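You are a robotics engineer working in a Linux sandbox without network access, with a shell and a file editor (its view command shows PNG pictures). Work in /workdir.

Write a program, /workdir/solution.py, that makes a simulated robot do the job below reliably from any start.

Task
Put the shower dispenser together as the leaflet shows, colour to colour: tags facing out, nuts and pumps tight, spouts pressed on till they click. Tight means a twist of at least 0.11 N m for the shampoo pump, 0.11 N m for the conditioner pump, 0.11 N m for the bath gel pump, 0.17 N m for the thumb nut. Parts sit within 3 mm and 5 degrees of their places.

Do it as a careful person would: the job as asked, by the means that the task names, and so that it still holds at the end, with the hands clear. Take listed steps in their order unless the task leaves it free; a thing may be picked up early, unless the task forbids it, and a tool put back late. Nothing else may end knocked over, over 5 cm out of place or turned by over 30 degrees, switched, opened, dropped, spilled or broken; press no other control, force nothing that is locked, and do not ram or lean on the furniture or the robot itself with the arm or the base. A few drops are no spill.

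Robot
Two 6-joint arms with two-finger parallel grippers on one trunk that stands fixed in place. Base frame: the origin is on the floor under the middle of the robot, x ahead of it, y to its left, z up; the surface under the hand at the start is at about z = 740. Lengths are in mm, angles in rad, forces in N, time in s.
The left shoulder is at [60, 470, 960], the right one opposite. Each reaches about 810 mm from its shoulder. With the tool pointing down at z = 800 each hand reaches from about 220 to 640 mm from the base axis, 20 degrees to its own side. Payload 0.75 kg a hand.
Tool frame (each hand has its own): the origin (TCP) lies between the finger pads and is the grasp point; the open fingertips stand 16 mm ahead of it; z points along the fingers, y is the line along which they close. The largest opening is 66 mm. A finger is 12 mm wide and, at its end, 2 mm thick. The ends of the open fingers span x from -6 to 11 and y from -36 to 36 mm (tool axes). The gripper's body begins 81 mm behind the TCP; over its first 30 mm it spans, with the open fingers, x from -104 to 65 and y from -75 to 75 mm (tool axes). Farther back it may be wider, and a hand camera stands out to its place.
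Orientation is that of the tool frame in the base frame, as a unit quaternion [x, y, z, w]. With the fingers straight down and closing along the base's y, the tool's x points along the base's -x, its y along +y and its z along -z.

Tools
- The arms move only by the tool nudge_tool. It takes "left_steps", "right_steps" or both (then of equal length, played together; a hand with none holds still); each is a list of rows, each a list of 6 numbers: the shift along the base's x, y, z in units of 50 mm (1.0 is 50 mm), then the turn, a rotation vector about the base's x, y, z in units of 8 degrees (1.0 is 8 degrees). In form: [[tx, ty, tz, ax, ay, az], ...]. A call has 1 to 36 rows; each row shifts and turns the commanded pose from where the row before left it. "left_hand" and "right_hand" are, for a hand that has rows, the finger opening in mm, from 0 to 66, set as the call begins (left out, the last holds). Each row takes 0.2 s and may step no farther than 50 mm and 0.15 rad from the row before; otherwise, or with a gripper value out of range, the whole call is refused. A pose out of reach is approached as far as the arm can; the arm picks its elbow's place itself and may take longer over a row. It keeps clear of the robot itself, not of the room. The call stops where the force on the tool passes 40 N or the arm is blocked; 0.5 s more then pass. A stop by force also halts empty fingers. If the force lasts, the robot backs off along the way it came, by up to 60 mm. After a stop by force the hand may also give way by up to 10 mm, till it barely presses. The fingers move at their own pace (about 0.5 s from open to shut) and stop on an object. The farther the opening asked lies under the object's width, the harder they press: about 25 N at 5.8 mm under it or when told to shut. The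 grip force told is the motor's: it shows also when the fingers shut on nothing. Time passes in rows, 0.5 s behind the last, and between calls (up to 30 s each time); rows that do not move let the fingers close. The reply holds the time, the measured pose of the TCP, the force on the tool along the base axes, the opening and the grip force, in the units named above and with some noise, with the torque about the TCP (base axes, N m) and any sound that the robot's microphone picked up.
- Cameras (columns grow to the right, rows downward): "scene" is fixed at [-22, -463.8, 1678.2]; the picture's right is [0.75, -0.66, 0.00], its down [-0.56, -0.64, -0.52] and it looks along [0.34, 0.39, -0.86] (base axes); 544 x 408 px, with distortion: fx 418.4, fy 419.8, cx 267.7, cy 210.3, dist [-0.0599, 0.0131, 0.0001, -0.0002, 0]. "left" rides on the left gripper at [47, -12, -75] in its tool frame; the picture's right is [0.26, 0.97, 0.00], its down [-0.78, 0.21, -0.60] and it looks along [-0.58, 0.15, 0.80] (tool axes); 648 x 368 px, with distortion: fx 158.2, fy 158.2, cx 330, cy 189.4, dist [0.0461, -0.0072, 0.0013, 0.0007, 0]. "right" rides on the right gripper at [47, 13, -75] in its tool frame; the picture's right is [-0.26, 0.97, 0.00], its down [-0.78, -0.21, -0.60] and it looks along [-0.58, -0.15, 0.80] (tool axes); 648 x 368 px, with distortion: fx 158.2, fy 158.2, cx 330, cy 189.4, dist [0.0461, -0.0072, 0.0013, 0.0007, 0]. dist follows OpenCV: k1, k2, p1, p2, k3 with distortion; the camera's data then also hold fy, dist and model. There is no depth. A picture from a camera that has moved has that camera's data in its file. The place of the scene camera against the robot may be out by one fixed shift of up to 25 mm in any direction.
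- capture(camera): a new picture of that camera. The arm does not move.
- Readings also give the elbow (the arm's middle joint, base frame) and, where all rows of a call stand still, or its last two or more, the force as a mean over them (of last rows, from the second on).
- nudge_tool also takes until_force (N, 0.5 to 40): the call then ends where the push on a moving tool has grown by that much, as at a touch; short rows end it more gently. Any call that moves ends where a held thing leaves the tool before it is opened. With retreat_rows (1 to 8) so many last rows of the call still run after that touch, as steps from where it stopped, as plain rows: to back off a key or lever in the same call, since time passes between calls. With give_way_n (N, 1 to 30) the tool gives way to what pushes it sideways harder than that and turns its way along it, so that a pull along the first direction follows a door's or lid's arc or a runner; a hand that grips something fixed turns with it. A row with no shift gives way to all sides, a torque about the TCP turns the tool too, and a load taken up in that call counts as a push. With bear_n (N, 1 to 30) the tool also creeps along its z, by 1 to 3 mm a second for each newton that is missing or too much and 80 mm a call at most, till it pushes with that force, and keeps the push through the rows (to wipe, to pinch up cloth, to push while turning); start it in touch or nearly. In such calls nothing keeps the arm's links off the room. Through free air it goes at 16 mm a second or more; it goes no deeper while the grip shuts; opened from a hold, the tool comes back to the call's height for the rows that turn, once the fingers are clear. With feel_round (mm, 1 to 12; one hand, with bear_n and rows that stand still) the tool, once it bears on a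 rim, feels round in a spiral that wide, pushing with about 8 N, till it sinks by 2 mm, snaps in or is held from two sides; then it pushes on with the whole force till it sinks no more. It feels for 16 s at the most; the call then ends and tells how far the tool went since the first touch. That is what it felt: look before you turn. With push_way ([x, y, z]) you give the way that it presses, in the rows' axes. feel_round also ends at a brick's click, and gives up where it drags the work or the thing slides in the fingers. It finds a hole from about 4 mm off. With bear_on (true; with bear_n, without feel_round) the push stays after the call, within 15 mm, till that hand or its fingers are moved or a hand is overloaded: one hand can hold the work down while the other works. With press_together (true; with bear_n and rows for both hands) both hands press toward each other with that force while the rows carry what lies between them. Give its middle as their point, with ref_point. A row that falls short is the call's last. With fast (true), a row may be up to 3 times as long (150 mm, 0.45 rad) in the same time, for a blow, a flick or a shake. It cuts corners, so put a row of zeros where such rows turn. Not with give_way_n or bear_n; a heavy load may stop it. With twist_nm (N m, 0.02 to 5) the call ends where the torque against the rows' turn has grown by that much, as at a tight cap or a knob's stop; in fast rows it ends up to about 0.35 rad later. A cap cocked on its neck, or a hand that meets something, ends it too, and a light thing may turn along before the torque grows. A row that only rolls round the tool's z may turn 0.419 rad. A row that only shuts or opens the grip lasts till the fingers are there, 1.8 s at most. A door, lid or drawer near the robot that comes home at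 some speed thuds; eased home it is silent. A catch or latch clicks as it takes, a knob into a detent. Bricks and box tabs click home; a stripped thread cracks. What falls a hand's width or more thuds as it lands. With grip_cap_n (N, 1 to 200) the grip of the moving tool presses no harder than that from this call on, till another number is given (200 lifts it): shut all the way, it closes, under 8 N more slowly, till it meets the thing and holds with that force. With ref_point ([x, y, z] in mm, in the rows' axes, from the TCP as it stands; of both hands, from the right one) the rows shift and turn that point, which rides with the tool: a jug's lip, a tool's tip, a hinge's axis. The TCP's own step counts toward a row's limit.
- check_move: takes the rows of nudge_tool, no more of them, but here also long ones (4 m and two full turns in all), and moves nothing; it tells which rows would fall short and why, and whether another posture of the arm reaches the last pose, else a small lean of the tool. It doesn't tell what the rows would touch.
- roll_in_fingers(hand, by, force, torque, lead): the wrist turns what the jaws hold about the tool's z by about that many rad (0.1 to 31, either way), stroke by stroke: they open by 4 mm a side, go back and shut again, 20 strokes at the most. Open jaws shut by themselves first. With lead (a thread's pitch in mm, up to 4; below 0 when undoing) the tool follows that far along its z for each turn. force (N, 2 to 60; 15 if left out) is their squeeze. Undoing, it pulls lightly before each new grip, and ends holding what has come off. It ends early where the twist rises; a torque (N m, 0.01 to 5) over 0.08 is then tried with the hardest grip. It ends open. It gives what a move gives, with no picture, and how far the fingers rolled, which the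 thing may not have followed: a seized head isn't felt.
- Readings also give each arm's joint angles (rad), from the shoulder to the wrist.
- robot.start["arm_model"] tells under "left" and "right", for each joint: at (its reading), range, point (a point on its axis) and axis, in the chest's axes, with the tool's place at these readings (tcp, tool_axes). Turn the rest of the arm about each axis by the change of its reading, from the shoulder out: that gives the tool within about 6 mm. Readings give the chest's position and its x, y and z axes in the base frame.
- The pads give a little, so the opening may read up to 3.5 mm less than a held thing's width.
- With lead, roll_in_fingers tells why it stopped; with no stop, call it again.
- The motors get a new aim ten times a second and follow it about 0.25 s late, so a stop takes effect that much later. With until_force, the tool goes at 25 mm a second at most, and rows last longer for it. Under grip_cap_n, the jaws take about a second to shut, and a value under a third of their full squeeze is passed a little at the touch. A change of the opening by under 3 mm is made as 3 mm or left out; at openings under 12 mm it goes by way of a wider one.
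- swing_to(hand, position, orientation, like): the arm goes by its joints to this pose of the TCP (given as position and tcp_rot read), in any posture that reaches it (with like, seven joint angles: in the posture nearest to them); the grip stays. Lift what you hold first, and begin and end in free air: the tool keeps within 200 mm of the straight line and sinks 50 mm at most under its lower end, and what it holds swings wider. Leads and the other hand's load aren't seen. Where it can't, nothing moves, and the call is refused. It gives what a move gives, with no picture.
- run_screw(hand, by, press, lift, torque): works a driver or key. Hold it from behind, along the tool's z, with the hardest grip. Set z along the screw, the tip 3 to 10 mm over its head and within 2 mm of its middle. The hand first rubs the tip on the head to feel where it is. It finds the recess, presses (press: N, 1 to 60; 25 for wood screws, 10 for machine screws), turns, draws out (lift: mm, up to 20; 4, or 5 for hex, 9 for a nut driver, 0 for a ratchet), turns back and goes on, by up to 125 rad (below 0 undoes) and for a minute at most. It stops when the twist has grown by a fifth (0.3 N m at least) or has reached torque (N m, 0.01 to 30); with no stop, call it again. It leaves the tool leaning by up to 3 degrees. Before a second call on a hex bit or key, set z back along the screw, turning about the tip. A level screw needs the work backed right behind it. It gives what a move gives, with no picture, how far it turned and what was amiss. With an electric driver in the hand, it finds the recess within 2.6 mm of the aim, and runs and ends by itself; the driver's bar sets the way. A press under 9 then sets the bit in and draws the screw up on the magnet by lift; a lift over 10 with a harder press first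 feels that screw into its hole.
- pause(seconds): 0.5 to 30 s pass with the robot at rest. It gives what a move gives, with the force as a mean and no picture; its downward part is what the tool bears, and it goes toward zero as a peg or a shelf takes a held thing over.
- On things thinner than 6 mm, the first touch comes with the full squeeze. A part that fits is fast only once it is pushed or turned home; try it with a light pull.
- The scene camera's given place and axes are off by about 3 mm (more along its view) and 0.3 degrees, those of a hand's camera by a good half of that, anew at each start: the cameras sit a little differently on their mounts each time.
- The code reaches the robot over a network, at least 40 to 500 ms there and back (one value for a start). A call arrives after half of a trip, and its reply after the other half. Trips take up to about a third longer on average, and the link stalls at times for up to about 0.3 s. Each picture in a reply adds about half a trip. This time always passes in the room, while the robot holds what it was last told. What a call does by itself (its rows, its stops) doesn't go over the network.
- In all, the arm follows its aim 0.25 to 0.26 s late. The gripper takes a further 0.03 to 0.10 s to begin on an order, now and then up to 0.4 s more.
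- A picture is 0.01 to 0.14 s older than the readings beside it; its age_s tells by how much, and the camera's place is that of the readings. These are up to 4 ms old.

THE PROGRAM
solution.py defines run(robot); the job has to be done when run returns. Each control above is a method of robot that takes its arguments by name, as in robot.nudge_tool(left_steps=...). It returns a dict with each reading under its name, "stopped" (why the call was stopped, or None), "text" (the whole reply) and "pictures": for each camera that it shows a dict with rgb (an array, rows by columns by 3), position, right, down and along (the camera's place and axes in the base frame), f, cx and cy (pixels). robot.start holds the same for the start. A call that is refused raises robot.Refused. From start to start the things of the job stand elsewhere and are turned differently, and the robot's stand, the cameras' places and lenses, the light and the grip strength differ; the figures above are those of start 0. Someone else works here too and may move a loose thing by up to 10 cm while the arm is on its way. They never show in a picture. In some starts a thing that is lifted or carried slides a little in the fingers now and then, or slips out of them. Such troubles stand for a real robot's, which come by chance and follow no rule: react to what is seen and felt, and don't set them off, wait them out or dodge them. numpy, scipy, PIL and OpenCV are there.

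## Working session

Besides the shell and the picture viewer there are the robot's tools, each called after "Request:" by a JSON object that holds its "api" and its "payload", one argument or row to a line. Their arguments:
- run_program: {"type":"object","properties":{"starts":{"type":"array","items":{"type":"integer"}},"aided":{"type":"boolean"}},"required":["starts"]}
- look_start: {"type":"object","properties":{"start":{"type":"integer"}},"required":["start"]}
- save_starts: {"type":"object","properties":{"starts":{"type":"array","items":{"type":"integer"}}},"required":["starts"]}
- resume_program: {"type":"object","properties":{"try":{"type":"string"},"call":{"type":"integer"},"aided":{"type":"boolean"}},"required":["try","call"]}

Start 0 reads:
time: 0.0
left_position: [278.2, 83.2, 1061.1]
left_tcp_rot: [0.001, 1.0, 0.006, -0.003]
left_wrist_force: [-0.5, -0.3, 0.3]
left_moment: [-0.01, -0.01, 0.0]
left_gripper_width: 65.9
left_grasp_force: 0.0
left_joint angles: [1.058, 0.311, 0.0, 1.15, -0.002, 1.695, 1.056]
left_elbow: [133.2, 341.0, 1227.8]
right_position: [395.9, -470.7, 1036.7]
right_tcp_rot: [-0.001, 1.0, 0.001, -0.004]
right_wrist_force: [-0.7, -0.8, 0.6]
right_moment: [-0.01, 0.02, -0.02]
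right_gripper_width: 65.9
right_grasp_force: 0.1
right_joint angles: [-0.002, -0.068, 0.0, 1.73, 0.002, 1.491, -0.003]
right_elbow: [99.0, -470.0, 1263.1]
chest position: [-0.0, -0.0, 960.0]
chest axes: [[1.0, 0.0, 0.0], [0.0, 1.0, 0.0], [0.0, 0.0, 1.0]]
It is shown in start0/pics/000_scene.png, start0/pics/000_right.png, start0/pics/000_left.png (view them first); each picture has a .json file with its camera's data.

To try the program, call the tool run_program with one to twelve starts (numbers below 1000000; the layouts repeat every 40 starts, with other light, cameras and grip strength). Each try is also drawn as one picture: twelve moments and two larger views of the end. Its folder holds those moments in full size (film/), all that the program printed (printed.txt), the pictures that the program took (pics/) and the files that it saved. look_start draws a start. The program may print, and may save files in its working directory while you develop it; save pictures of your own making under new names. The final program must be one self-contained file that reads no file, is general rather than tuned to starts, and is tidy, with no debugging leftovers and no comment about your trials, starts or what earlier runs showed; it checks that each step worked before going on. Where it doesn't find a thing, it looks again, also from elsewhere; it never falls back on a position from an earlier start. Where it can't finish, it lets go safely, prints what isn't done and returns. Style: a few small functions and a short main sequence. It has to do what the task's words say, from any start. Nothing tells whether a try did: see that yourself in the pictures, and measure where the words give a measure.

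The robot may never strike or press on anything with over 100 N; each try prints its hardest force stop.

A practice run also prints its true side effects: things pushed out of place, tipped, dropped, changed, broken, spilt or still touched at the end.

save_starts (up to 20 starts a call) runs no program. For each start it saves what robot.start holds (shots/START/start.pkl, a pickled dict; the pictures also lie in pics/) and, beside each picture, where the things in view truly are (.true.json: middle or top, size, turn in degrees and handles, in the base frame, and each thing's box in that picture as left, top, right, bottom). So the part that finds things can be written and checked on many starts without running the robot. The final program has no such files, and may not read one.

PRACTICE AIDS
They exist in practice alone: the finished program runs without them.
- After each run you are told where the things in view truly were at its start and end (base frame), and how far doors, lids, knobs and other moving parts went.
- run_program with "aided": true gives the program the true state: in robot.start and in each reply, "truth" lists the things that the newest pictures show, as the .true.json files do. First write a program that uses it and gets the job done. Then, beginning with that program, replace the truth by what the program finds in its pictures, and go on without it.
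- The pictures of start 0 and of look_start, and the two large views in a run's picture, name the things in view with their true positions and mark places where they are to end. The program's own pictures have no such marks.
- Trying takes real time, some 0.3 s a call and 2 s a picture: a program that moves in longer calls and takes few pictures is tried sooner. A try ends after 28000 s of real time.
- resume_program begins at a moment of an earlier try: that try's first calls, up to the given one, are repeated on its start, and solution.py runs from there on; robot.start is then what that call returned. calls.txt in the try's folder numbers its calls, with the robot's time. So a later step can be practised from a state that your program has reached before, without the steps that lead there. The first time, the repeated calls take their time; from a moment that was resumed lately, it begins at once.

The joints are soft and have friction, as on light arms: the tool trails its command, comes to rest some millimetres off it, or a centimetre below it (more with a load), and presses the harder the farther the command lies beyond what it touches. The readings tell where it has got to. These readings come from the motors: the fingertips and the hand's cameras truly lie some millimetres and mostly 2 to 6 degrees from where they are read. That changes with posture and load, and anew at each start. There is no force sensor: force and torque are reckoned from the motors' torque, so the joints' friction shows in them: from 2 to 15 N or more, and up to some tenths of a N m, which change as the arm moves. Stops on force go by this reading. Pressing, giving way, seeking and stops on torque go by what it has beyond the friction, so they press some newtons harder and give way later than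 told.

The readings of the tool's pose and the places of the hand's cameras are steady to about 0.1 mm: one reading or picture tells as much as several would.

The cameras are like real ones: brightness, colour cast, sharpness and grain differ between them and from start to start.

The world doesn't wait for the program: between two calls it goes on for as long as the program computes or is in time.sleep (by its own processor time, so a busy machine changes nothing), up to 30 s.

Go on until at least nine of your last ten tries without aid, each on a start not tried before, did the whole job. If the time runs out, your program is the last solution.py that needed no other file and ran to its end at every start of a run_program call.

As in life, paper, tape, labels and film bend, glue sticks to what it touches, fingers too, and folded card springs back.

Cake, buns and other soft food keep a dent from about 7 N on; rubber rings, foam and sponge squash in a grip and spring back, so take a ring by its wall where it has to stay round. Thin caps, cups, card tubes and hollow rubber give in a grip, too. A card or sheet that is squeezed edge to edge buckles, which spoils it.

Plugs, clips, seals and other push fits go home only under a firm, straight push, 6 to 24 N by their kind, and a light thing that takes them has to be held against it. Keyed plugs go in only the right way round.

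```bash
cd /workdir; ls -laR . | head -50; cat start0/pics/*.json; nproc; free -g; python3 -c "import cv2, numpy, scipy; print(cv2.__version__, numpy.__version__, scipy.__version__)"; python3 --version; pip list 2>/dev/null
```

```text
.:
total 16
drwxr-xr-x  4 agent agent 4096 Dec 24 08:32 .
drwxr-xr-x 22 root  root  4096 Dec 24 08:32 ..
drwxr-xr-x  2 agent agent 4096 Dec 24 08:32 pics
drwxr-xr-x  3 agent agent 4096 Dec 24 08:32 start0

./pics:
total 8
drwxr-xr-x 2 agent agent 4096 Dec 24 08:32 .
drwxr-xr-x 4 agent agent 4096 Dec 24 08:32 ..

./start0:
total 12
drwxr-xr-x 3 agent agent 4096 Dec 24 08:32 .
drwxr-xr-x 4 agent agent 4096 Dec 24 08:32 ..
drwxr-xr-x 2 agent agent 4096 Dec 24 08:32 pics

./start0/pics:
total 1052
drwxr-xr-x 2 agent agent   4096 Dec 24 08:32 .
drwxr-xr-x 3 agent agent   4096 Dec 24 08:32 ..
-rw-r--r-- 1 agent agent    271 Jan  1  1970 000_left.json
-rw-r--r-- 1 agent agent 374218 Jan  1  1970 000_left.png
-rw-r--r-- 1 agent agent    272 Jan  1  1970 000_right.json
-rw-r--r-- 1 agent agent 337514 Jan  1  1970 000_right.png
-rw-r--r-- 1 agent agent    276 Jan  1  1970 000_scene.json
-rw-r--r-- 1 agent agent 336266 Jan  1  1970 000_scene.png
{"position": [232.2, 71.4, 1136.8], "right": [-0.254, 0.9671, 0.0126], "down": [0.7778, 0.1965, 0.597], "along": [0.5749, 0.1615, -0.8021], "f": 158.2, "cx": 330.0, "cy": 189.4, "fy": 158.2, "dist": [0.0461, -0.0072, 0.0013, 0.0007, 0], "model": "radial", "age_s": 0.027}{"position": [349.9, -458.6, 1112.9], "right": [0.2558, 0.9667, 0.0002], "down": [0.78, -0.2066, 0.5907], "along": [0.571, -0.151, -0.8069], "f": 158.2, "cx": 330.0, "cy": 189.4, "fy": 158.2, "dist": [0.0461, -0.0072, 0.0013, 0.0007, 0], "model": "radial", "age_s": 0.048}{"position": [-22.0, -463.8, 1678.2], "right": [0.7521, -0.6591, 0.0], "down":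 [-0.5645, -0.6441, -0.5163], "along": [0.3403, 0.3883, -0.8564], "f": 418.4, "cx": 267.7, "cy": 210.3, "fy": 419.8, "dist": [-0.0599, 0.0131, 0.0001, -0.0002, 0], "model": "radial", "age_s": 0.043}2
               total        used        free      shared  buff/cache   available
Mem:               3           0           3           0           0           3
Swap:              0           0           0
4.12.0 2.3.5 1.16.1
Python 3.13.15
```

View /workdir/start0/pics/000_scene.png

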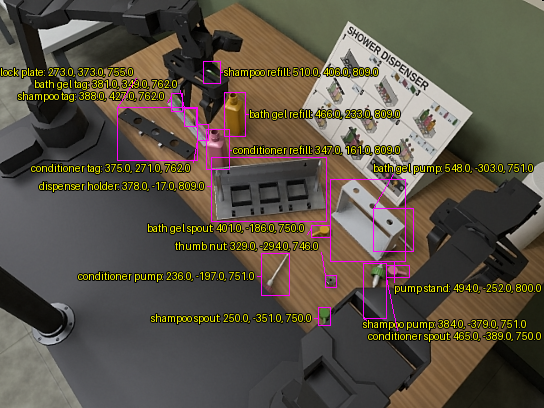

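View /workdir/start0/pics/000_right.png

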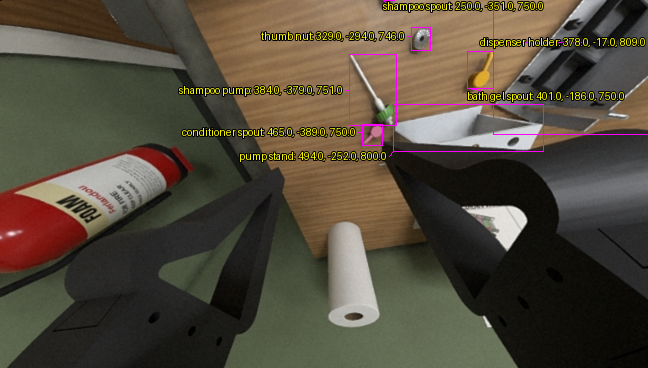

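View /workdir/start0/pics/000_left.png

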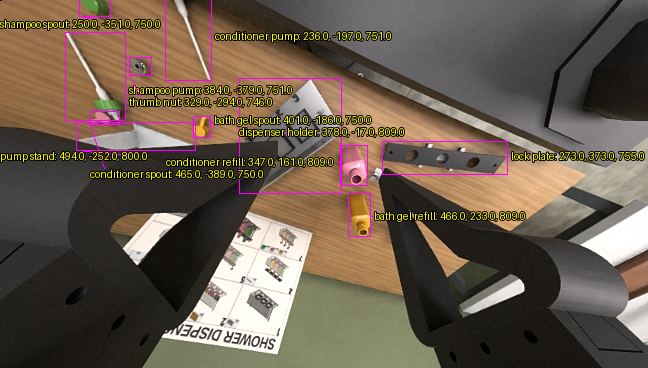

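Request:
{"api": "save_starts", "payload": {
  "starts": [0,1,2,3,4,5,6,7,8,9,10,11,12,13,14,15,16,17,18,19]
}}

```text
shots/0: start.pkl, pics/000_scene.true.json, pics/000_right.true.json, pics/000_left.true.json
shots/1: start.pkl, pics/000_scene.true.json, pics/000_right.true.json, pics/000_left.true.json
shots/2: start.pkl, pics/000_scene.true.json, pics/000_right.true.json, pics/000_left.true.json
shots/3: start.pkl, pics/000_scene.true.json, pics/000_right.true.json, pics/000_left.true.json
shots/4: start.pkl, pics/000_scene.true.json, pics/000_right.true.json, pics/000_left.true.json
shots/5: start.pkl, pics/000_scene.true.json, pics/000_right.true.json, pics/000_left.true.json
shots/6: start.pkl, pics/000_scene.true.json, pics/000_right.true.json, pics/000_left.true.json
shots/7: start.pkl, pics/000_scene.true.json, pics/000_right.true.json, pics/000_left.true.json
shots/8: start.pkl, pics/000_scene.true.json, pics/000_right.true.json, pics/000_left.true.json
shots/9: start.pkl, pics/000_scene.true.json, pics/000_right.true.json, pics/000_left.true.json
shots/10: start.pkl, pics/000_scene.true.json, pics/000_right.true.json, pics/000_left.true.json
shots/11: start.pkl, pics/000_scene.true.json, pics/000_right.true.json, pics/000_left.true.json
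shots/12: start.pkl, pics/000_scene.true.json, pics/000_right.true.json, pics/000_left.true.json
shots/13: start.pkl, pics/000_scene.true.json, pics/000_right.true.json, pics/000_left.true.json
shots/14: start.pkl, pics/000_scene.true.json, pics/000_right.true.json, pics/000_left.true.json
shots/15: start.pkl, pics/000_scene.true.json, pics/000_right.true.json, pics/000_left.true.json
shots/16: start.pkl, pics/000_scene.true.json, pics/000_right.true.json, pics/000_left.true.json
shots/17: start.pkl, pics/000_scene.true.json, pics/000_right.true.json, pics/000_left.true.json
shots/18: start.pkl, pics/000_scene.true.json, pics/000_right.true.json, pics/000_left.true.json
shots/19: start.pkl, pics/000_scene.true.json, pics/000_right.true.json, pics/000_left.true.json
```

Request:
{"api": "look_start", "payload": {
  "start": 1
}}

```text
time: 0.0
left_position: [341.8, 91.6, 1044.8]
left_tcp_rot: [0.001, 1.0, 0.005, -0.005]
left_wrist_force: [-0.3, -0.4, -0.3]
left_moment: [0.0, -0.01, -0.04]
left_gripper_width: 66.0
left_grasp_force: 0.0
left_joint angles: [0.93, 0.419, 0.0, 1.037, 0.002, 1.702, 0.927]
left_elbow: [166.0, 328.9, 1210.3]
right_position: [395.8, -470.6, 1036.9]
right_tcp_rot: [-0.001, 1.0, 0.0, -0.004]
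right_wrist_force: [-0.3, 0.9, -0.2]
right_moment: [0.0, 0.05, 0.01]
right_gripper_width: 66.0
right_grasp_force: 0.0
right_joint angles: [-0.002, -0.068, 0.0, 1.728, 0.0, 1.491, -0.003]
right_elbow: [99.1, -469.9, 1263.0]
chest position: [-0.0, -0.3, 960.0]
chest axes: [[1.0, 0.0, 0.0], [0.0, 1.0, 0.0], [0.0, 0.0, 1.0]]
pictures: runs/002_start1/pics/000_scene.png, runs/002_start1/pics/000_right.png, runs/002_start1/pics/000_left.png
```

```bash
cd /workdir; ls -R shots/0 runs; cat shots/0/pics/000_scene.true.json; echo; python3 -c "
import pickle
d=pickle.load(open('shots/0/start.pkl','rb'))
for k,v in d.items():
    if k=='pictures':
        for c,p in v.items(): print(c,{a:(b if a!='rgb' else b.shape) for a,b in p.items()})
    else: print(k,repr(v))
"
```

```text
runs:
002_start1

runs/002_start1:
pics

runs/002_start1/pics:
000_left.json
000_left.png
000_right.json
000_right.png
000_scene.json
000_scene.png

shots/0:
pics
start.pkl

shots/0/pics:
000_left.json
000_left.png
000_left.true.json
000_right.json
000_right.png
000_right.true.json
000_scene.json
000_scene.png
000_scene.true.json
{"time_s": 0.0, "things": [{"name": "dispenser holder", "centre": [378.0, -17.0, 809.0], "size": [290.0, 110.0, 138.0], "yaw": -34.0, "tilt": 0, "foot_top_z": [740.0, 878.0], "box": [211, 157, 326, 221]}, {"name": "shampoo refill", "centre": [510.0, 406.0, 809.0], "size": [46.0, 46.0, 138.0], "yaw": -137.0, "tilt": 0, "foot_top_z": [740.0, 878.0], "box": [203, 61, 220, 83]}, {"name": "shampoo tag", "centre": [388.0, 427.0, 762.0], "size": [50.0, 5.0, 34.0], "yaw": -95.0, "tilt": 0, "foot_top_z": [745.0, 779.0], "box": [171, 93, 182, 111]}, {"name": "conditioner refill", "centre": [347.0, 161.0, 809.0], "size": [46.0, 46.0, 138.0], "yaw": 35.0, "tilt": 0, "foot_top_z": [740.0, 878.0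], "box": [206, 129, 229, 169]}, {"name": "conditioner tag", "centre": [375.0, 271.0, 762.0], "size": [50.0, 5.0, 34.0], "yaw": -95.0, "tilt": 0, "foot_top_z": [745.0, 779.0], "box": [197, 124, 208, 140]}, {"name": "bath gel refill", "centre": [466.0, 233.0, 809.0], "size": [46.0, 46.0, 138.0], "yaw": 118.0, "tilt": 0, "foot_top_z": [740.0, 878.0], "box": [224, 92, 245, 136]}, {"name": "bath gel tag", "centre": [381.0, 349.0, 762.0], "size": [50.0, 5.0, 34.0], "yaw": -95.0, "tilt": 0, "foot_top_z": [745.0, 779.0], "box": [184, 108, 196, 126]}, {"name": "lock plate", "centre": [273.0, 373.0, 755.0], "size": [284.0, 44.0, 6.0], "yaw": -77.0, "tilt": 0, "foot_top_z": [752.0, 758.0], "box": [117, 107, 197, 160]}, {"name": "shampoo pump", "centre": [384.0, -379.0, 751.0], "size": [33.0, 33.0, 146.0], "yaw": 116.0, "tilt": 83, "foot_top_z": [726.0, 776.0], "box": [363, 263, 386, 318]}, {"name": "shampoo spout", "centre": [250.0, -351.0, 750.0], "size": [25.0, 51.0, 20.0], "yaw": -43.0, "tilt": 0, "foot_top_z": [740.0, 760.0], "box": [318, 307, 330, 325]}, {"name": "conditioner pump", "centre": [236.0, -197.0, 751.0], "size": [33.0, 33.0, 146.0], "yaw": -76.0, "tilt": 83, "foot_top_z": [719.0, 783.0], "box": [261, 253, 289, 295]}, {"name": "conditioner spout", "centre": [465.0, -389.0, 750.0], "size": [25.0, 51.0, 20.0], "yaw": 35.0, "tilt": 0, "foot_top_z": [740.0, 760.0], "box": [386, 265, 409, 277]}, {"name": "bath gel pump", "centre": [548.0, -303.0, 751.0], "size": [33.0, 33.0, 146.0], "yaw": -178.0, "tilt": 83, "foot_top_z": [719.0, 783.0], "box": [373, 208, 413, 251]}, {"name": "bath gel spout", "centre": [401.0, -186.0, 750.0], "size": [25.0, 51.0, 20.0], "yaw": -105.0, "tilt": 0, "foot_top_z": [740.0, 760.0], "box": [311, 225, 330, 237]}, {"name": "thumb nut", "centre":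 [329.0, -294.0, 746.0], "size": [25.0, 24.0, 12.0], "yaw": 82.0, "tilt": 0, "foot_top_z": [740.0, 752.0], "box": [325, 275, 336, 287]}, {"name": "pump stand", "centre": [494.0, -252.0, 800.0], "size": [170.0, 70.0, 120.0], "yaw": -93.0, "tilt": 0, "foot_top_z": [740.0, 860.0], "box": [330, 179, 405, 261]}]}
stopped None
text 'time: 0.0\nleft_position: [278.2, 83.2, 1061.1]\nleft_tcp_rot: [0.001, 1.0, 0.006, -0.003]\nleft_wrist_force: [-0.5, -0.3, 0.3]\nleft_moment: [-0.01, -0.01, 0.0]\nleft_gripper_width: 65.9\nleft_grasp_force: 0.0\nleft_joint angles: [1.058, 0.311, 0.0, 1.15, -0.002, 1.695, 1.056]\nleft_elbow: [133.2, 341.0, 1227.8]\nright_position: [395.9, -470.7, 1036.7]\nright_tcp_rot: [-0.001, 1.0, 0.001, -0.004]\nright_wrist_force: [-0.7, -0.8, 0.6]\nright_moment: [-0.01, 0.02, -0.02]\nright_gripper_width: 65.9\nright_grasp_force: 0.1\nright_joint angles: [-0.002, -0.068, 0.0, 1.73, 0.002, 1.491, -0.003]\nright_elbow: [99.0, -470.0, 1263.1]\nchest position: [-0.0, -0.0, 960.0]\nchest axes: [[1.0, 0.0, 0.0], [0.0, 1.0, 0.0], [0.0, 0.0, 1.0]]'
time 0.0
left_position [278.2, 83.2, 1061.1]
left_tcp_rot [0.001, 1.0, 0.006, -0.003]
left_wrist_force [-0.5, -0.3, 0.3]
left_moment [-0.01, -0.01, 0.0]
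left_gripper_width 65.9
left_grasp_force 0.0
left_joint angles [1.058, 0.311, 0.0, 1.15, -0.002, 1.695, 1.056]
left_elbow [133.2, 341.0, 1227.8]
right_position [395.9, -470.7, 1036.7]
right_tcp_rot [-0.001, 1.0, 0.001, -0.004]
right_wrist_force [-0.7, -0.8, 0.6]
right_moment [-0.01, 0.02, -0.02]
right_gripper_width 65.9
right_grasp_force 0.1
right_joint angles [-0.002, -0.068, 0.0, 1.73, 0.002, 1.491, -0.003]
right_elbow [99.0, -470.0, 1263.1]
chest position [-0.0, -0.0, 960.0]
chest axes [[1.0, 0.0, 0.0], [0.0, 1.0, 0.0], [0.0, 0.0, 1.0]]
scene {'position': array([ -22. , -463.8, 1678.2]), 'right': array([ 0.7521, -0.6591,  0.    ]), 'down': array([-0.5645, -0.6441, -0.5163]), 'along': array([ 0.3403,  0.3883, -0.8564]), 'f': 418.4, 'cx': 267.7, 'cy': 210.3, 'fy': 419.8, 'dist': array([-0.0599,  0.0131,  0.0001, -0.0002,  0.    ]), 'model': 'radial', 'age_s': 0.043, 'rgb': (408, 544, 3)}
right {'position': array([ 349.9, -458.6, 1112.9]), 'right': array([2.558e-01, 9.667e-01, 2.000e-04]), 'down': array([ 0.78  , -0.2066,  0.5907]), 'along': array([ 0.571 , -0.151 , -0.8069]), 'f': 158.2, 'cx': 330.0, 'cy': 189.4, 'fy': 158.2, 'dist': array([ 0.0461, -0.0072,  0.0013,  0.0007,  0.    ]), 'model': 'radial', 'age_s': 0.048, 'rgb': (368, 648, 3)}
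left {'position': array([ 232.2,   71.4, 1136.8]), 'right': array([-0.254 ,  0.9671,  0.0126]), 'down': array([0.7778, 0.1965, 0.597 ]), 'along': array([ 0.5749,  0.1615, -0.8021]), 'f': 158.2, 'cx': 330.0, 'cy': 189.4, 'fy': 158.2, 'dist': array([ 0.0461, -0.0072,  0.0013,  0.0007,  0.    ]), 'model': 'radial', 'age_s': 0.027, 'rgb': (368, 648, 3)}
arm_model {'left': {'at': [1.05784, 0.30997, 0.0, 1.1493, -0.00105, 1.69489, 1.05575], 'range': [[-3.05433, 3.05433], [-1.81514, 1.22173], [0.0, 0.0], [0.03491, 3.10669], [-3.05433, 3.05433], [-1.8326, 2.19911], [-3.05433, 3.05433]], 'point': [[60.0, 470.0, -48.0], [60.0, 470.0, 0.0], [60.0, 470.0, 0.0], [132.8, 340.9, 267.5], [230.3, 167.7, 289.8], [279.1, 81.1, 300.9], [278.5, 82.3, 196.2]], 'axis': [[0.0, 0.0, -1.0], [0.8713, 0.4908, 0.0], [0.0, 0.0, 0.0], [0.8713, 0.4908, 0.0], [-0.4878, 0.8659, -0.1112], [0.8712, 0.4909, 0.0011], [0.0053, -0.0116, 0.9999]], 'slides': [False, False, False, False, False, False, False], 'tcp': [278.1, 83.4, 101.2], 'tool_axes': [[-1.0, 0.0012, 0.0045], [0.0012, 0.9999, 0.0116], [-0.0045, 0.0116, -0.9999]]}, 'right': {'at': [-0.00244, -0.06859, 0.0, 1.7291, 0.00122, 1.49051, -0.00436], 'range': [[-3.05433, 3.05433], [-1.81514, 1.22173], [0.0, 0.0], [0.03491, 3.10669], [-3.05433, 3.05433], [-1.8326, 2.19911], [-3.05433, 3.05433]], 'point': [[60.0, -470.0, -48.1], [60.0, -470.0, 0.0], [60.0, -470.0, 0.0], [98.8, -470.1, 303.4], [298.0, -470.6, 285.4], [397.6, -470.8, 276.5], [396.7, -470.7, 171.7]], 'axis': [[0.0, 0.0, 1.0], [0.0024, 1.0, 0.0], [0.0, 0.0, 0.0], [0.0024, 1.0, 0.0], [0.996, -0.0024, -0.0896], [0.0025, 1.0, 0.0011], [-0.0094, 0.0012, -1.0]], 'slides': [False, False, False, False, False, False, False], 'tcp': [395.8, -470.6, 76.7], 'tool_axes': [[-1.0, -0.001, 0.0086], [-0.001, 1.0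, 0.0012], [-0.0086, 0.0012, -1.0]]}}
```

Request:
{"api": "save_starts", "payload": {
  "starts": [20,21,22,23,24,25,26,27,28,29,30,31,32,33,34,35,36,37,38,39]
}}

```text
shots/20: start.pkl, pics/000_scene.true.json, pics/000_right.true.json, pics/000_left.true.json
shots/21: start.pkl, pics/000_scene.true.json, pics/000_right.true.json, pics/000_left.true.json
shots/22: start.pkl, pics/000_scene.true.json, pics/000_right.true.json, pics/000_left.true.json
shots/23: start.pkl, pics/000_scene.true.json, pics/000_right.true.json, pics/000_left.true.json
shots/24: start.pkl, pics/000_scene.true.json, pics/000_right.true.json, pics/000_left.true.json
shots/25: start.pkl, pics/000_scene.true.json, pics/000_right.true.json, pics/000_left.true.json
shots/26: start.pkl, pics/000_scene.true.json, pics/000_right.true.json, pics/000_left.true.json
shots/27: start.pkl, pics/000_scene.true.json, pics/000_right.true.json, pics/000_left.true.json
shots/28: start.pkl, pics/000_scene.true.json, pics/000_right.true.json, pics/000_left.true.json
shots/29: start.pkl, pics/000_scene.true.json, pics/000_right.true.json, pics/000_left.true.json
shots/30: start.pkl, pics/000_scene.true.json, pics/000_right.true.json, pics/000_left.true.json
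shots/31: start.pkl, pics/000_scene.true.json, pics/000_right.true.json, pics/000_left.true.json
shots/32: start.pkl, pics/000_scene.true.json, pics/000_right.true.json, pics/000_left.true.json
shots/33: start.pkl, pics/000_scene.true.json, pics/000_right.true.json, pics/000_left.true.json
shots/34: start.pkl, pics/000_scene.true.json, pics/000_right.true.json, pics/000_left.true.json
shots/35: start.pkl, pics/000_scene.true.json, pics/000_right.true.json, pics/000_left.true.json
shots/36: start.pkl, pics/000_scene.true.json, pics/000_right.true.json, pics/000_left.true.json
shots/37: start.pkl, pics/000_scene.true.json, pics/000_right.true.json, pics/000_left.true.json
shots/38: start.pkl, pics/000_scene.true.json, pics/000_right.true.json, pics/000_left.true.json
shots/39: start.pkl, pics/000_scene.true.json, pics/000_right.true.json, pics/000_left.true.json
```

View /workdir/runs/002_start1/pics/000_scene.png

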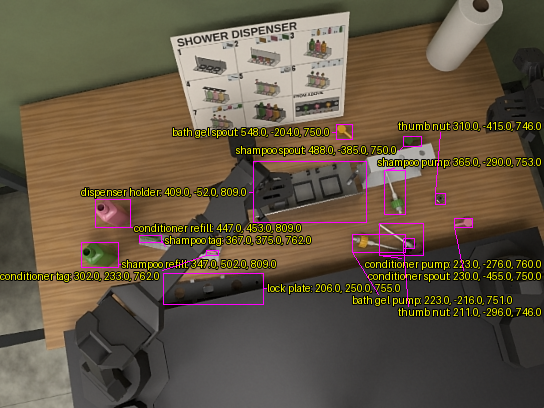

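```bash
cd /workdir; mkdir -p dev view; cat > dev/survey.py <<'E'
import json,pickle,numpy as np
def things(s):
    out={}
    for c in ('scene','left','right'):
        for t in json.load(open(f'/workdir/shots/{s}/pics/000_{c}.true.json'))['things']:
            out[(t['name'],tuple(t['centre']))]=t
    return list(out.values())
if __name__=='__main__':
  for s in range(40):
    d=pickle.load(open(f'/workdir/shots/{s}/start.pkl','rb'))
    T=things(s)
    h=[t for t in T if t['name']=='dispenser holder'][0]
    st=[t for t in T if t['name']=='pump stand']
    lp=[t for t in T if t['name']=='lock plate'][0]
    p=d['pictures']['scene']
    print(s,len(T),'H',h['centre'],h['size'],h['yaw'],'nuts',sum(t['name']=='thumb nut' for t in T),'cam',p['position'].round(),round(p['f']),'LP',lp['centre'],lp['yaw'],lp['tilt'])
E
python3 dev/survey.py
python3 - <<'E'
import cv2,numpy as np,pickle
for k in range(2):
    ims=[pickle.load(open(f'/workdir/shots/{s}/start.pkl','rb'))['pictures']['scene']['rgb'][...,::-1] for s in range(k*9,k*9+9)]
    cv2.imwrite(f'/workdir/view/sc{k}.png',np.vstack([np.hstack(ims[i*3:i*3+3]) for i in range(3)]))
E
```

```text
0 16 H [378.0, -17.0, 809.0] [290.0, 110.0, 138.0] -34.0 nuts 1 cam [ -22. -464. 1678.] 418 LP [273.0, 373.0, 755.0] -77.0 0
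1 16 H [409.0, -52.0, 809.0] [290.0, 110.0, 138.0] 91.0 nuts 2 cam [ 158.  103. 1879.] 428 LP [206.0, 250.0, 755.0] -94.0 0
2 16 H [382.0, 5.0, 809.0] [290.0, 110.0, 138.0] -101.0 nuts 2 cam [ 203.  124. 1893.] 434 LP [236.0, 309.0, 755.0] -89.0 0
3 16 H [392.0, -30.0, 809.0] [290.0, 110.0, 138.0] -88.0 nuts 2 cam [  -9. -113. 2199.] 520 LP [276.0, 266.0, 755.0] -85.0 0
4 16 H [432.0, 88.0, 809.0] [290.0, 110.0, 138.0] -91.0 nuts 2 cam [ 202.   61. 1837.] 415 LP [326.0, 403.0, 755.0] -90.0 0
5 16 H [388.0, 60.0, 809.0] [290.0, 110.0, 138.0] -92.0 nuts 2 cam [  96.  286. 1868.] 429 LP [273.0, 312.0, 755.0] -88.0 0
6 16 H [489.0, -42.0, 809.0] [290.0, 110.0, 138.0] -82.0 nuts 2 cam [ 129.  -78. 1847.] 419 LP [347.0, 250.0, 755.0] -88.0 0
7 16 H [393.0, -50.0, 809.0] [290.0, 110.0, 138.0] -90.0 nuts 2 cam [ 161.  259. 1863.] 407 LP [265.0, 220.0, 755.0] -89.0 0
8 16 H [384.0, 23.0, 809.0] [290.0, 110.0, 138.0] -84.0 nuts 2 cam [  88.  265. 2172.] 520 LP [251.0, 359.0, 755.0] -98.0 0
9 16 H [513.0, 4.0, 809.0] [290.0, 110.0, 138.0] 57.0 nuts 2 cam [ 233. -342. 1877.] 372 LP [322.0, 257.0, 755.0] -89.0 0
10 16 H [383.0, 18.0, 809.0] [290.0, 110.0, 138.0] -87.0 nuts 2 cam [  13.   10. 2166.] 520 LP [268.0, 324.0, 755.0] -94.0 0
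11 16 H [443.0, 100.0, 809.0] [290.0, 110.0, 138.0] -90.0 nuts 2 cam [ 265.  171. 1813.] 411 LP [332.0, 361.0, 755.0] -96.0 0
12 16 H [444.0, 8.0, 809.0] [290.0, 110.0, 138.0] 9.0 nuts 2 cam [  30. -689. 1944.] 499 LP [273.0, 270.0, 755.0] -90.0 0
13 16 H [517.0, 114.0, 809.0] [290.0, 110.0, 138.0] 176.0 nuts 2 cam [ 211.  358. 1870.] 431 LP [318.0, 329.0, 755.0] -92.0 0
14 16 H [389.0, 65.0, 809.0] [290.0, 110.0, 138.0] -97.0 nuts 2 cam [  64.  812. 1383.] 399 LP [312.0, 379.0, 755.0] -108.0 0
15 16 H [403.0, 133.0, 809.0] [290.0, 110.0, 138.0] -89.0 nuts 1 cam [ -71.  408. 2125.] 520 LP [269.0, 316.0, 755.0] -86.0 0
16 16 H [544.0, 57.0, 809.0] [290.0, 110.0, 138.0] -77.0 nuts 2 cam [ -20.   28. 2171.] 520 LP [323.0, 366.0, 755.0] -87.0 0
17 16 H [443.0, -100.0, 809.0] [290.0, 110.0, 138.0] -90.0 nuts 2 cam [ 251.  -49. 1873.] 384 LP [300.0, 132.0, 755.0] -92.0 0
18 16 H [467.0, 97.0, 809.0] [290.0, 110.0, 138.0] -81.0 nuts 2 cam [ 131.   94. 1835.] 453 LP [212.0, 308.0, 755.0] -93.0 0
19 16 H [554.0, 25.0, 809.0] [290.0, 110.0, 138.0] -85.0 nuts 2 cam [  33. -194. 2122.] 520 LP [251.0, 206.0, 755.0] -82.0 0
20 16 H [379.0, 42.0, 809.0] [290.0, 110.0, 138.0] 30.0 nuts 2 cam [ 106. -762. 1398.] 406 LP [280.0, 369.0, 755.0] -84.0 0
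21 16 H [417.0, -26.0, 809.0] [290.0, 110.0, 138.0] -89.0 nuts 2 cam [  90.  -78. 1828.] 482 LP [282.0, 269.0, 755.0] -92.0 0
22 16 H [343.0, 100.0, 809.0] [290.0, 110.0, 138.0] -90.0 nuts 2 cam [  90.  -14. 1823.] 392 LP [200.0, 290.0, 755.0] -88.0 0
23 16 H [252.0, -36.0, 809.0] [290.0, 110.0, 138.0] -91.0 nuts 2 cam [  85.  -35. 1820.] 417 LP [231.0, 334.0, 755.0] -110.0 0
24 16 H [399.0, -62.0, 809.0] [290.0, 110.0, 138.0] -90.0 nuts 2 cam [ 186.   -8. 1884.] 450 LP [279.0, 197.0, 755.0] -87.0 0
25 16 H [526.0, 16.0, 809.0] [290.0, 110.0, 138.0] -90.0 nuts 2 cam [ 320.  374. 1759.] 394 LP [384.0, 329.0, 755.0] -86.0 0
26 16 H [514.0, 80.0, 809.0] [290.0, 110.0, 138.0] -4.0 nuts 2 cam [ -55. -287. 2125.] 520 LP [307.0, 229.0, 755.0] -91.0 0
27 16 H [469.0, 51.0, 809.0] [290.0, 110.0, 138.0] -13.0 nuts 2 cam [   4. -134. 1845.] 425 LP [270.0, 233.0, 755.0] -92.0 0
28 16 H [379.0, -19.0, 809.0] [290.0, 110.0, 138.0] -86.0 nuts 2 cam [ 198.  241. 1772.] 434 LP [251.0, 152.0, 755.0] -82.0 0
29 16 H [599.0, -86.0, 809.0] [290.0, 110.0, 138.0] -89.0 nuts 2 cam [ 227.    6. 1854.] 401 LP [360.0, 129.0, 755.0] -108.0 0
30 16 H [479.0, -25.0, 809.0] [290.0, 110.0, 138.0] -124.0 nuts 2 cam [ 150. -207. 1836.] 379 LP [250.0, 82.0, 755.0] -97.0 0
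31 16 H [482.0, -2.0, 809.0] [290.0, 110.0, 138.0] 7.0 nuts 2 cam [ 269. -275. 1807.] 411 LP [378.0, 320.0, 755.0] -81.0 0
32 16 H [473.0, 10.0, 809.0] [290.0, 110.0, 138.0] 166.0 nuts 2 cam [  91.  142. 1867.] 434 LP [268.0, 226.0, 755.0] -87.0 0
33 16 H [445.0, 114.0, 809.0] [290.0, 110.0, 138.0] -94.0 nuts 2 cam [ 194.  120. 1854.] 382 LP [289.0, 397.0, 755.0] -93.0 0
34 16 H [473.0, -78.0, 809.0] [290.0, 110.0, 138.0] -165.0 nuts 2 cam [ 135.  141. 1805.] 488 LP [329.0, 200.0, 755.0] -91.0 0
35 16 H [468.0, -35.0, 809.0] [290.0, 110.0, 138.0] 136.0 nuts 2 cam [ 168.  113. 1911.] 462 LP [251.0, 205.0, 755.0] -82.0 0
36 16 H [402.0, -13.0, 809.0] [290.0, 110.0, 138.0] -91.0 nuts 2 cam [ 154.  229. 1770.] 440 LP [245.0, 230.0, 755.0] -92.0 0
37 16 H [441.0, -33.0, 809.0] [290.0, 110.0, 138.0] -93.0 nuts 2 cam [  58.  123. 2191.] 520 LP [305.0, 222.0, 755.0] -92.0 0
38 16 H [424.0, -5.0, 809.0] [290.0, 110.0, 138.0] -92.0 nuts 2 cam [ 165.  176. 1825.] 479 LP [311.0, 236.0, 755.0] -93.0 0
39 16 H [361.0, -29.0, 809.0] [290.0, 110.0, 138.0] -90.0 nuts 2 cam [  87.  127. 1868.] 416 LP [269.0, 316.0, 755.0] -98.0 0
```

View /workdir/view/sc0.png

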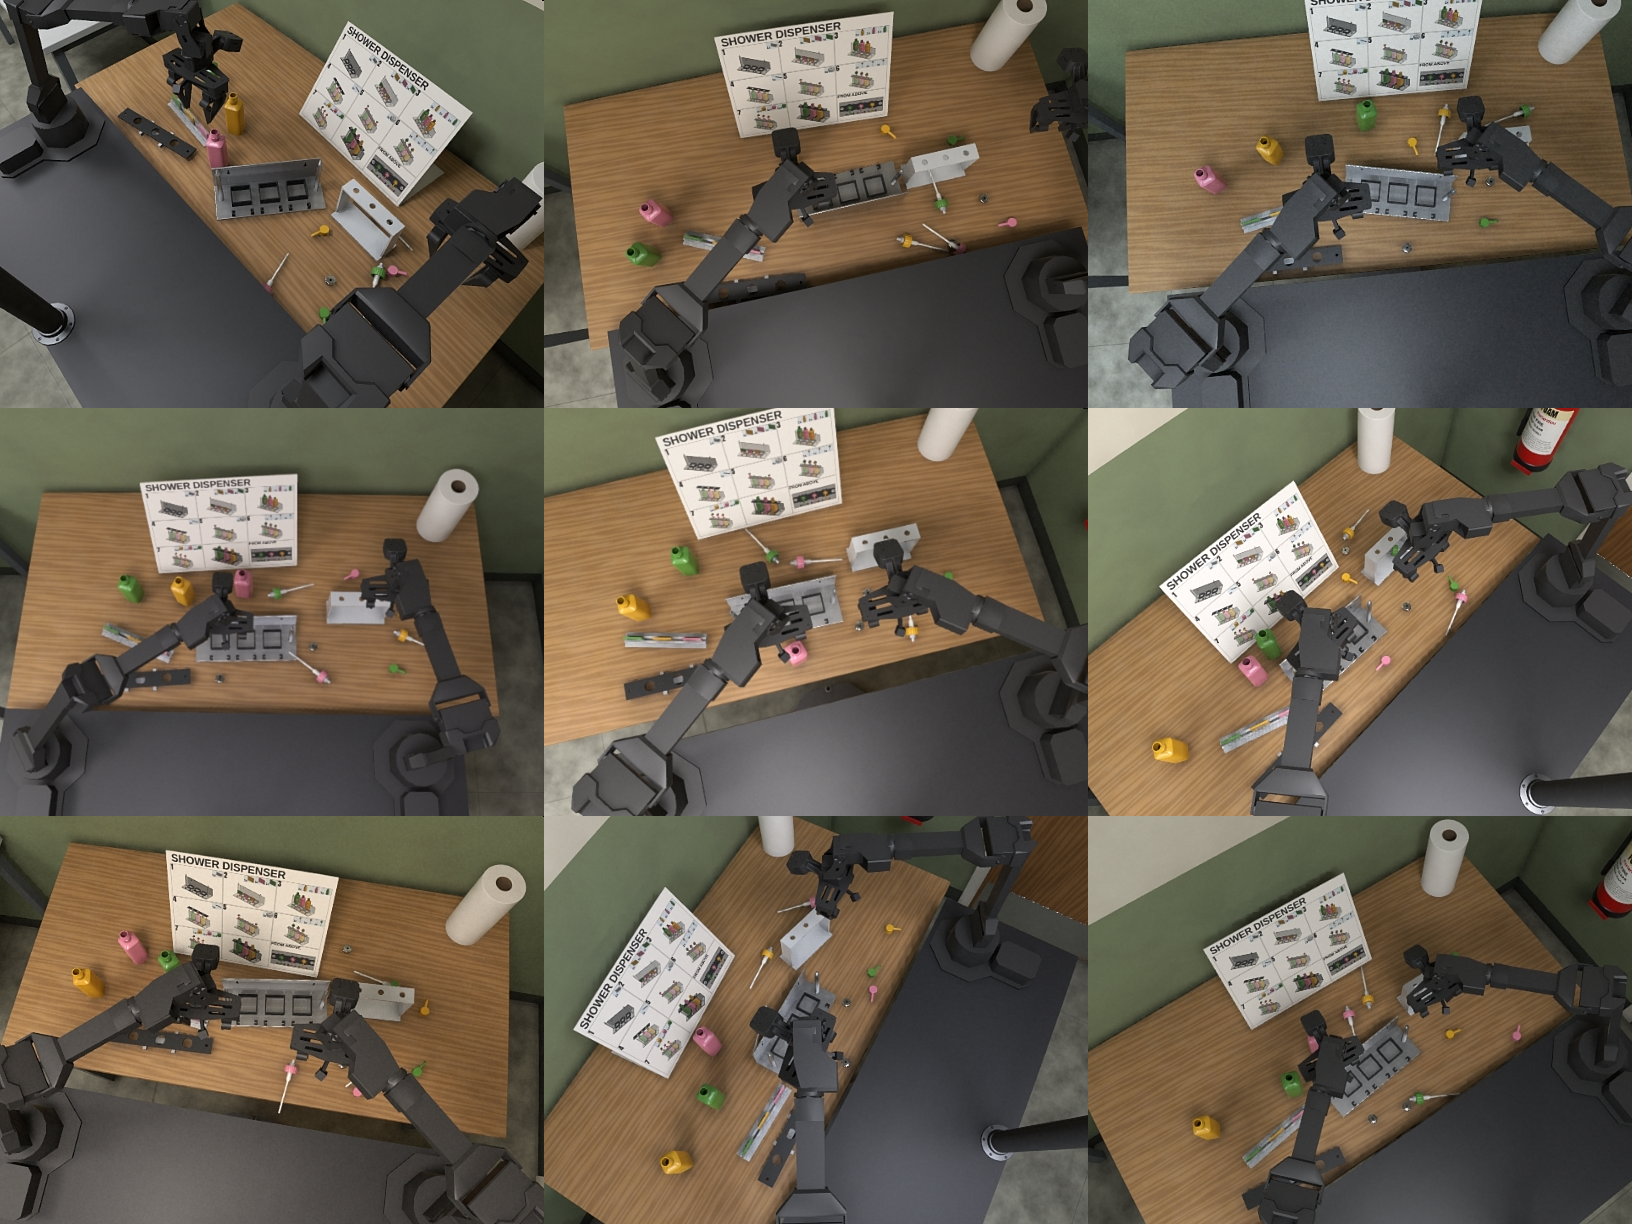

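```bash
cd /workdir; cat > dev/layout.py <<'E'
import json,pickle,numpy as np,cv2,sys
sys.path.insert(0,'/workdir/dev')
from survey import things
names=set()
for s in range(40):
    for t in things(s): names.add((t['name'],tuple(t['size']),tuple(t.keys())))
for n in sorted(names): print(n)
col={'shampoo':(0,170,0),'conditioner':(180,100,255),'bath':(0,190,255)}
tiles=[]
for s in range(40):
    im=np.full((200,400,3),255,np.uint8); k=0.3
    P=lambda x,y:(int(200-y*k),int(215-x*k))
    for sy in (470,-470):
        cv2.circle(im,P(60,sy),int(600*k),(220,220,220),1)
    for t in things(s):
        c=np.array(t['centre'][:2]);a=np.radians(t['yaw']);sz=list(t['size'])
        cl=col.get(t['name'].split()[0],(80,80,80))
        if 'pump' in t['name'] and 'stand' not in t['name']:
            cv2.circle(im,P(*c),5,cl,1); cv2.putText(im,'P' if t['tilt']>45 else 'U',P(*c),0,0.3,cl);continue
        R=np.array([[np.cos(a),-np.sin(a)],[np.sin(a),np.cos(a)]])
        pts=[P(*(c+R@np.array([i*sz[0]/2,j*sz[1]/2]))) for i,j in((1,1),(-1,1),(-1,-1),(1,-1))]
        cv2.polylines(im,[np.array(pts)],True,cl,1)
        if 'holder' in t['name']: cv2.line(im,pts[0],pts[1],(0,0,0),3)
    cv2.putText(im,str(s),(5,15),0,0.5,(0,0,255));cv2.rectangle(im,(0,0),(399,199),(0,0,0))
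    tiles.append(im)
cv2.imwrite('/workdir/view/lay.png',np.vstack([np.hstack(tiles[i*5:i*5+5]) for i in range(8)]))
for s in range(40):
    T=things(s)
    print(s,[(t['name'].split()[0][:2]+t['name'].split()[-1][:2],int(t['centre'][2]),t['tilt']) for t in T if (t['tilt'] not in(0,83)) or ('pump' in t['name'] and 'stand' not in t['name'] and (t['centre'][2]!=751 or t['tilt']!=83))])
E
python3 dev/layout.py
```

```text
('bath gel pump', (33.0, 33.0, 146.0), ('name', 'centre', 'size', 'yaw', 'tilt', 'foot_top_z'))
('bath gel pump', (33.0, 33.0, 146.0), ('name', 'centre', 'size', 'yaw', 'tilt', 'foot_top_z', 'box'))
('bath gel refill', (46.0, 46.0, 138.0), ('name', 'centre', 'size', 'yaw', 'tilt', 'foot_top_z'))
('bath gel refill', (46.0, 46.0, 138.0), ('name', 'centre', 'size', 'yaw', 'tilt', 'foot_top_z', 'box'))
('bath gel spout', (25.0, 51.0, 20.0), ('name', 'centre', 'size', 'yaw', 'tilt', 'foot_top_z'))
('bath gel spout', (25.0, 51.0, 20.0), ('name', 'centre', 'size', 'yaw', 'tilt', 'foot_top_z', 'box'))
('bath gel tag', (50.0, 5.0, 34.0), ('name', 'centre', 'size', 'yaw', 'tilt', 'foot_top_z'))
('bath gel tag', (50.0, 5.0, 34.0), ('name', 'centre', 'size', 'yaw', 'tilt', 'foot_top_z', 'box'))
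('conditioner pump', (33.0, 33.0, 146.0), ('name', 'centre', 'size', 'yaw', 'tilt', 'foot_top_z'))
('conditioner pump', (33.0, 33.0, 146.0), ('name', 'centre', 'size', 'yaw', 'tilt', 'foot_top_z', 'box'))
('conditioner refill', (46.0, 46.0, 138.0), ('name', 'centre', 'size', 'yaw', 'tilt', 'foot_top_z'))
('conditioner refill', (46.0, 46.0, 138.0), ('name', 'centre', 'size', 'yaw', 'tilt', 'foot_top_z', 'box'))
('conditioner spout', (25.0, 51.0, 20.0), ('name', 'centre', 'size', 'yaw', 'tilt', 'foot_top_z'))
('conditioner spout', (25.0, 51.0, 20.0), ('name', 'centre', 'size', 'yaw', 'tilt', 'foot_top_z', 'box'))
('conditioner tag', (50.0, 5.0, 34.0), ('name', 'centre', 'size', 'yaw', 'tilt', 'foot_top_z'))
('conditioner tag', (50.0, 5.0, 34.0), ('name', 'centre', 'size', 'yaw', 'tilt', 'foot_top_z', 'box'))
('dispenser holder', (290.0, 110.0, 138.0), ('name', 'centre', 'size', 'yaw', 'tilt', 'foot_top_z', 'box'))
('lock plate', (284.0, 44.0, 6.0), ('name', 'centre', 'size', 'yaw', 'tilt', 'foot_top_z'))
('lock plate', (284.0, 44.0, 6.0), ('name', 'centre', 'size', 'yaw', 'tilt', 'foot_top_z', 'box'))
('plate rest', (90.0, 60.0, 12.0), ('name', 'centre', 'size', 'yaw', 'tilt', 'foot_top_z'))
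('pump stand', (170.0, 70.0, 120.0), ('name', 'centre', 'size', 'yaw', 'tilt', 'foot_top_z', 'box'))
('shampoo pump', (33.0, 33.0, 146.0), ('name', 'centre', 'size', 'yaw', 'tilt', 'foot_top_z'))
('shampoo pump', (33.0, 33.0, 146.0), ('name', 'centre', 'size', 'yaw', 'tilt', 'foot_top_z', 'box'))
('shampoo refill', (46.0, 46.0, 138.0), ('name', 'centre', 'size', 'yaw', 'tilt', 'foot_top_z'))
('shampoo refill', (46.0, 46.0, 138.0), ('name', 'centre', 'size', 'yaw', 'tilt', 'foot_top_z', 'box'))
('shampoo spout', (25.0, 51.0, 20.0), ('name', 'centre', 'size', 'yaw', 'tilt', 'foot_top_z'))
('shampoo spout', (25.0, 51.0, 20.0), ('name', 'centre', 'size', 'yaw', 'tilt', 'foot_top_z', 'box'))
('shampoo tag', (50.0, 5.0, 34.0), ('name', 'centre', 'size', 'yaw', 'tilt', 'foot_top_z'))
('shampoo tag', (50.0, 5.0, 34.0), ('name', 'centre', 'size', 'yaw', 'tilt', 'foot_top_z', 'box'))
('thumb nut', (25.0, 24.0, 12.0), ('name', 'centre', 'size', 'yaw', 'tilt', 'foot_top_z'))
('thumb nut', (25.0, 24.0, 12.0), ('name', 'centre', 'size', 'yaw', 'tilt', 'foot_top_z', 'box'))
0 []
1 [('shpu', 753, 86), ('copu', 760, 94)]
2 []
3 [('copu', 754, 87)]
4 [('bapu', 760, 94)]
5 [('shpu', 755, 80)]
6 [('copu', 749, 81)]
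7 []
8 []
9 []
10 []
11 []
12 []
13 []
14 [('shpu', 755, 80), ('bapu', 753, 86)]
15 [('shpu', 753, 86), ('copu', 753, 86)]
16 [('shpu', 755, 80), ('copu', 756, 90), ('bapu', 749, 79)]
17 []
18 []
19 []
20 []
21 [('copu', 753, 86)]
22 [('copu', 754, 87), ('bapu', 753, 86)]
23 [('bapu', 755, 80)]
24 [('bapu', 754, 81)]
25 []
26 [('shpu', 755, 80)]
27 [('copu', 753, 81)]
28 []
29 []
30 [('shpu', 754, 80)]
31 [('copu', 753, 86)]
32 []
33 [('shpu', 753, 86)]
34 [('copu', 753, 86), ('bapu', 760, 93)]
35 [('shpu', 755, 80)]
36 []
37 [('shpu', 753, 86)]
38 [('shpu', 754, 87), ('bapu', 753, 86)]
39 [('shpu', 753, 86)]
```

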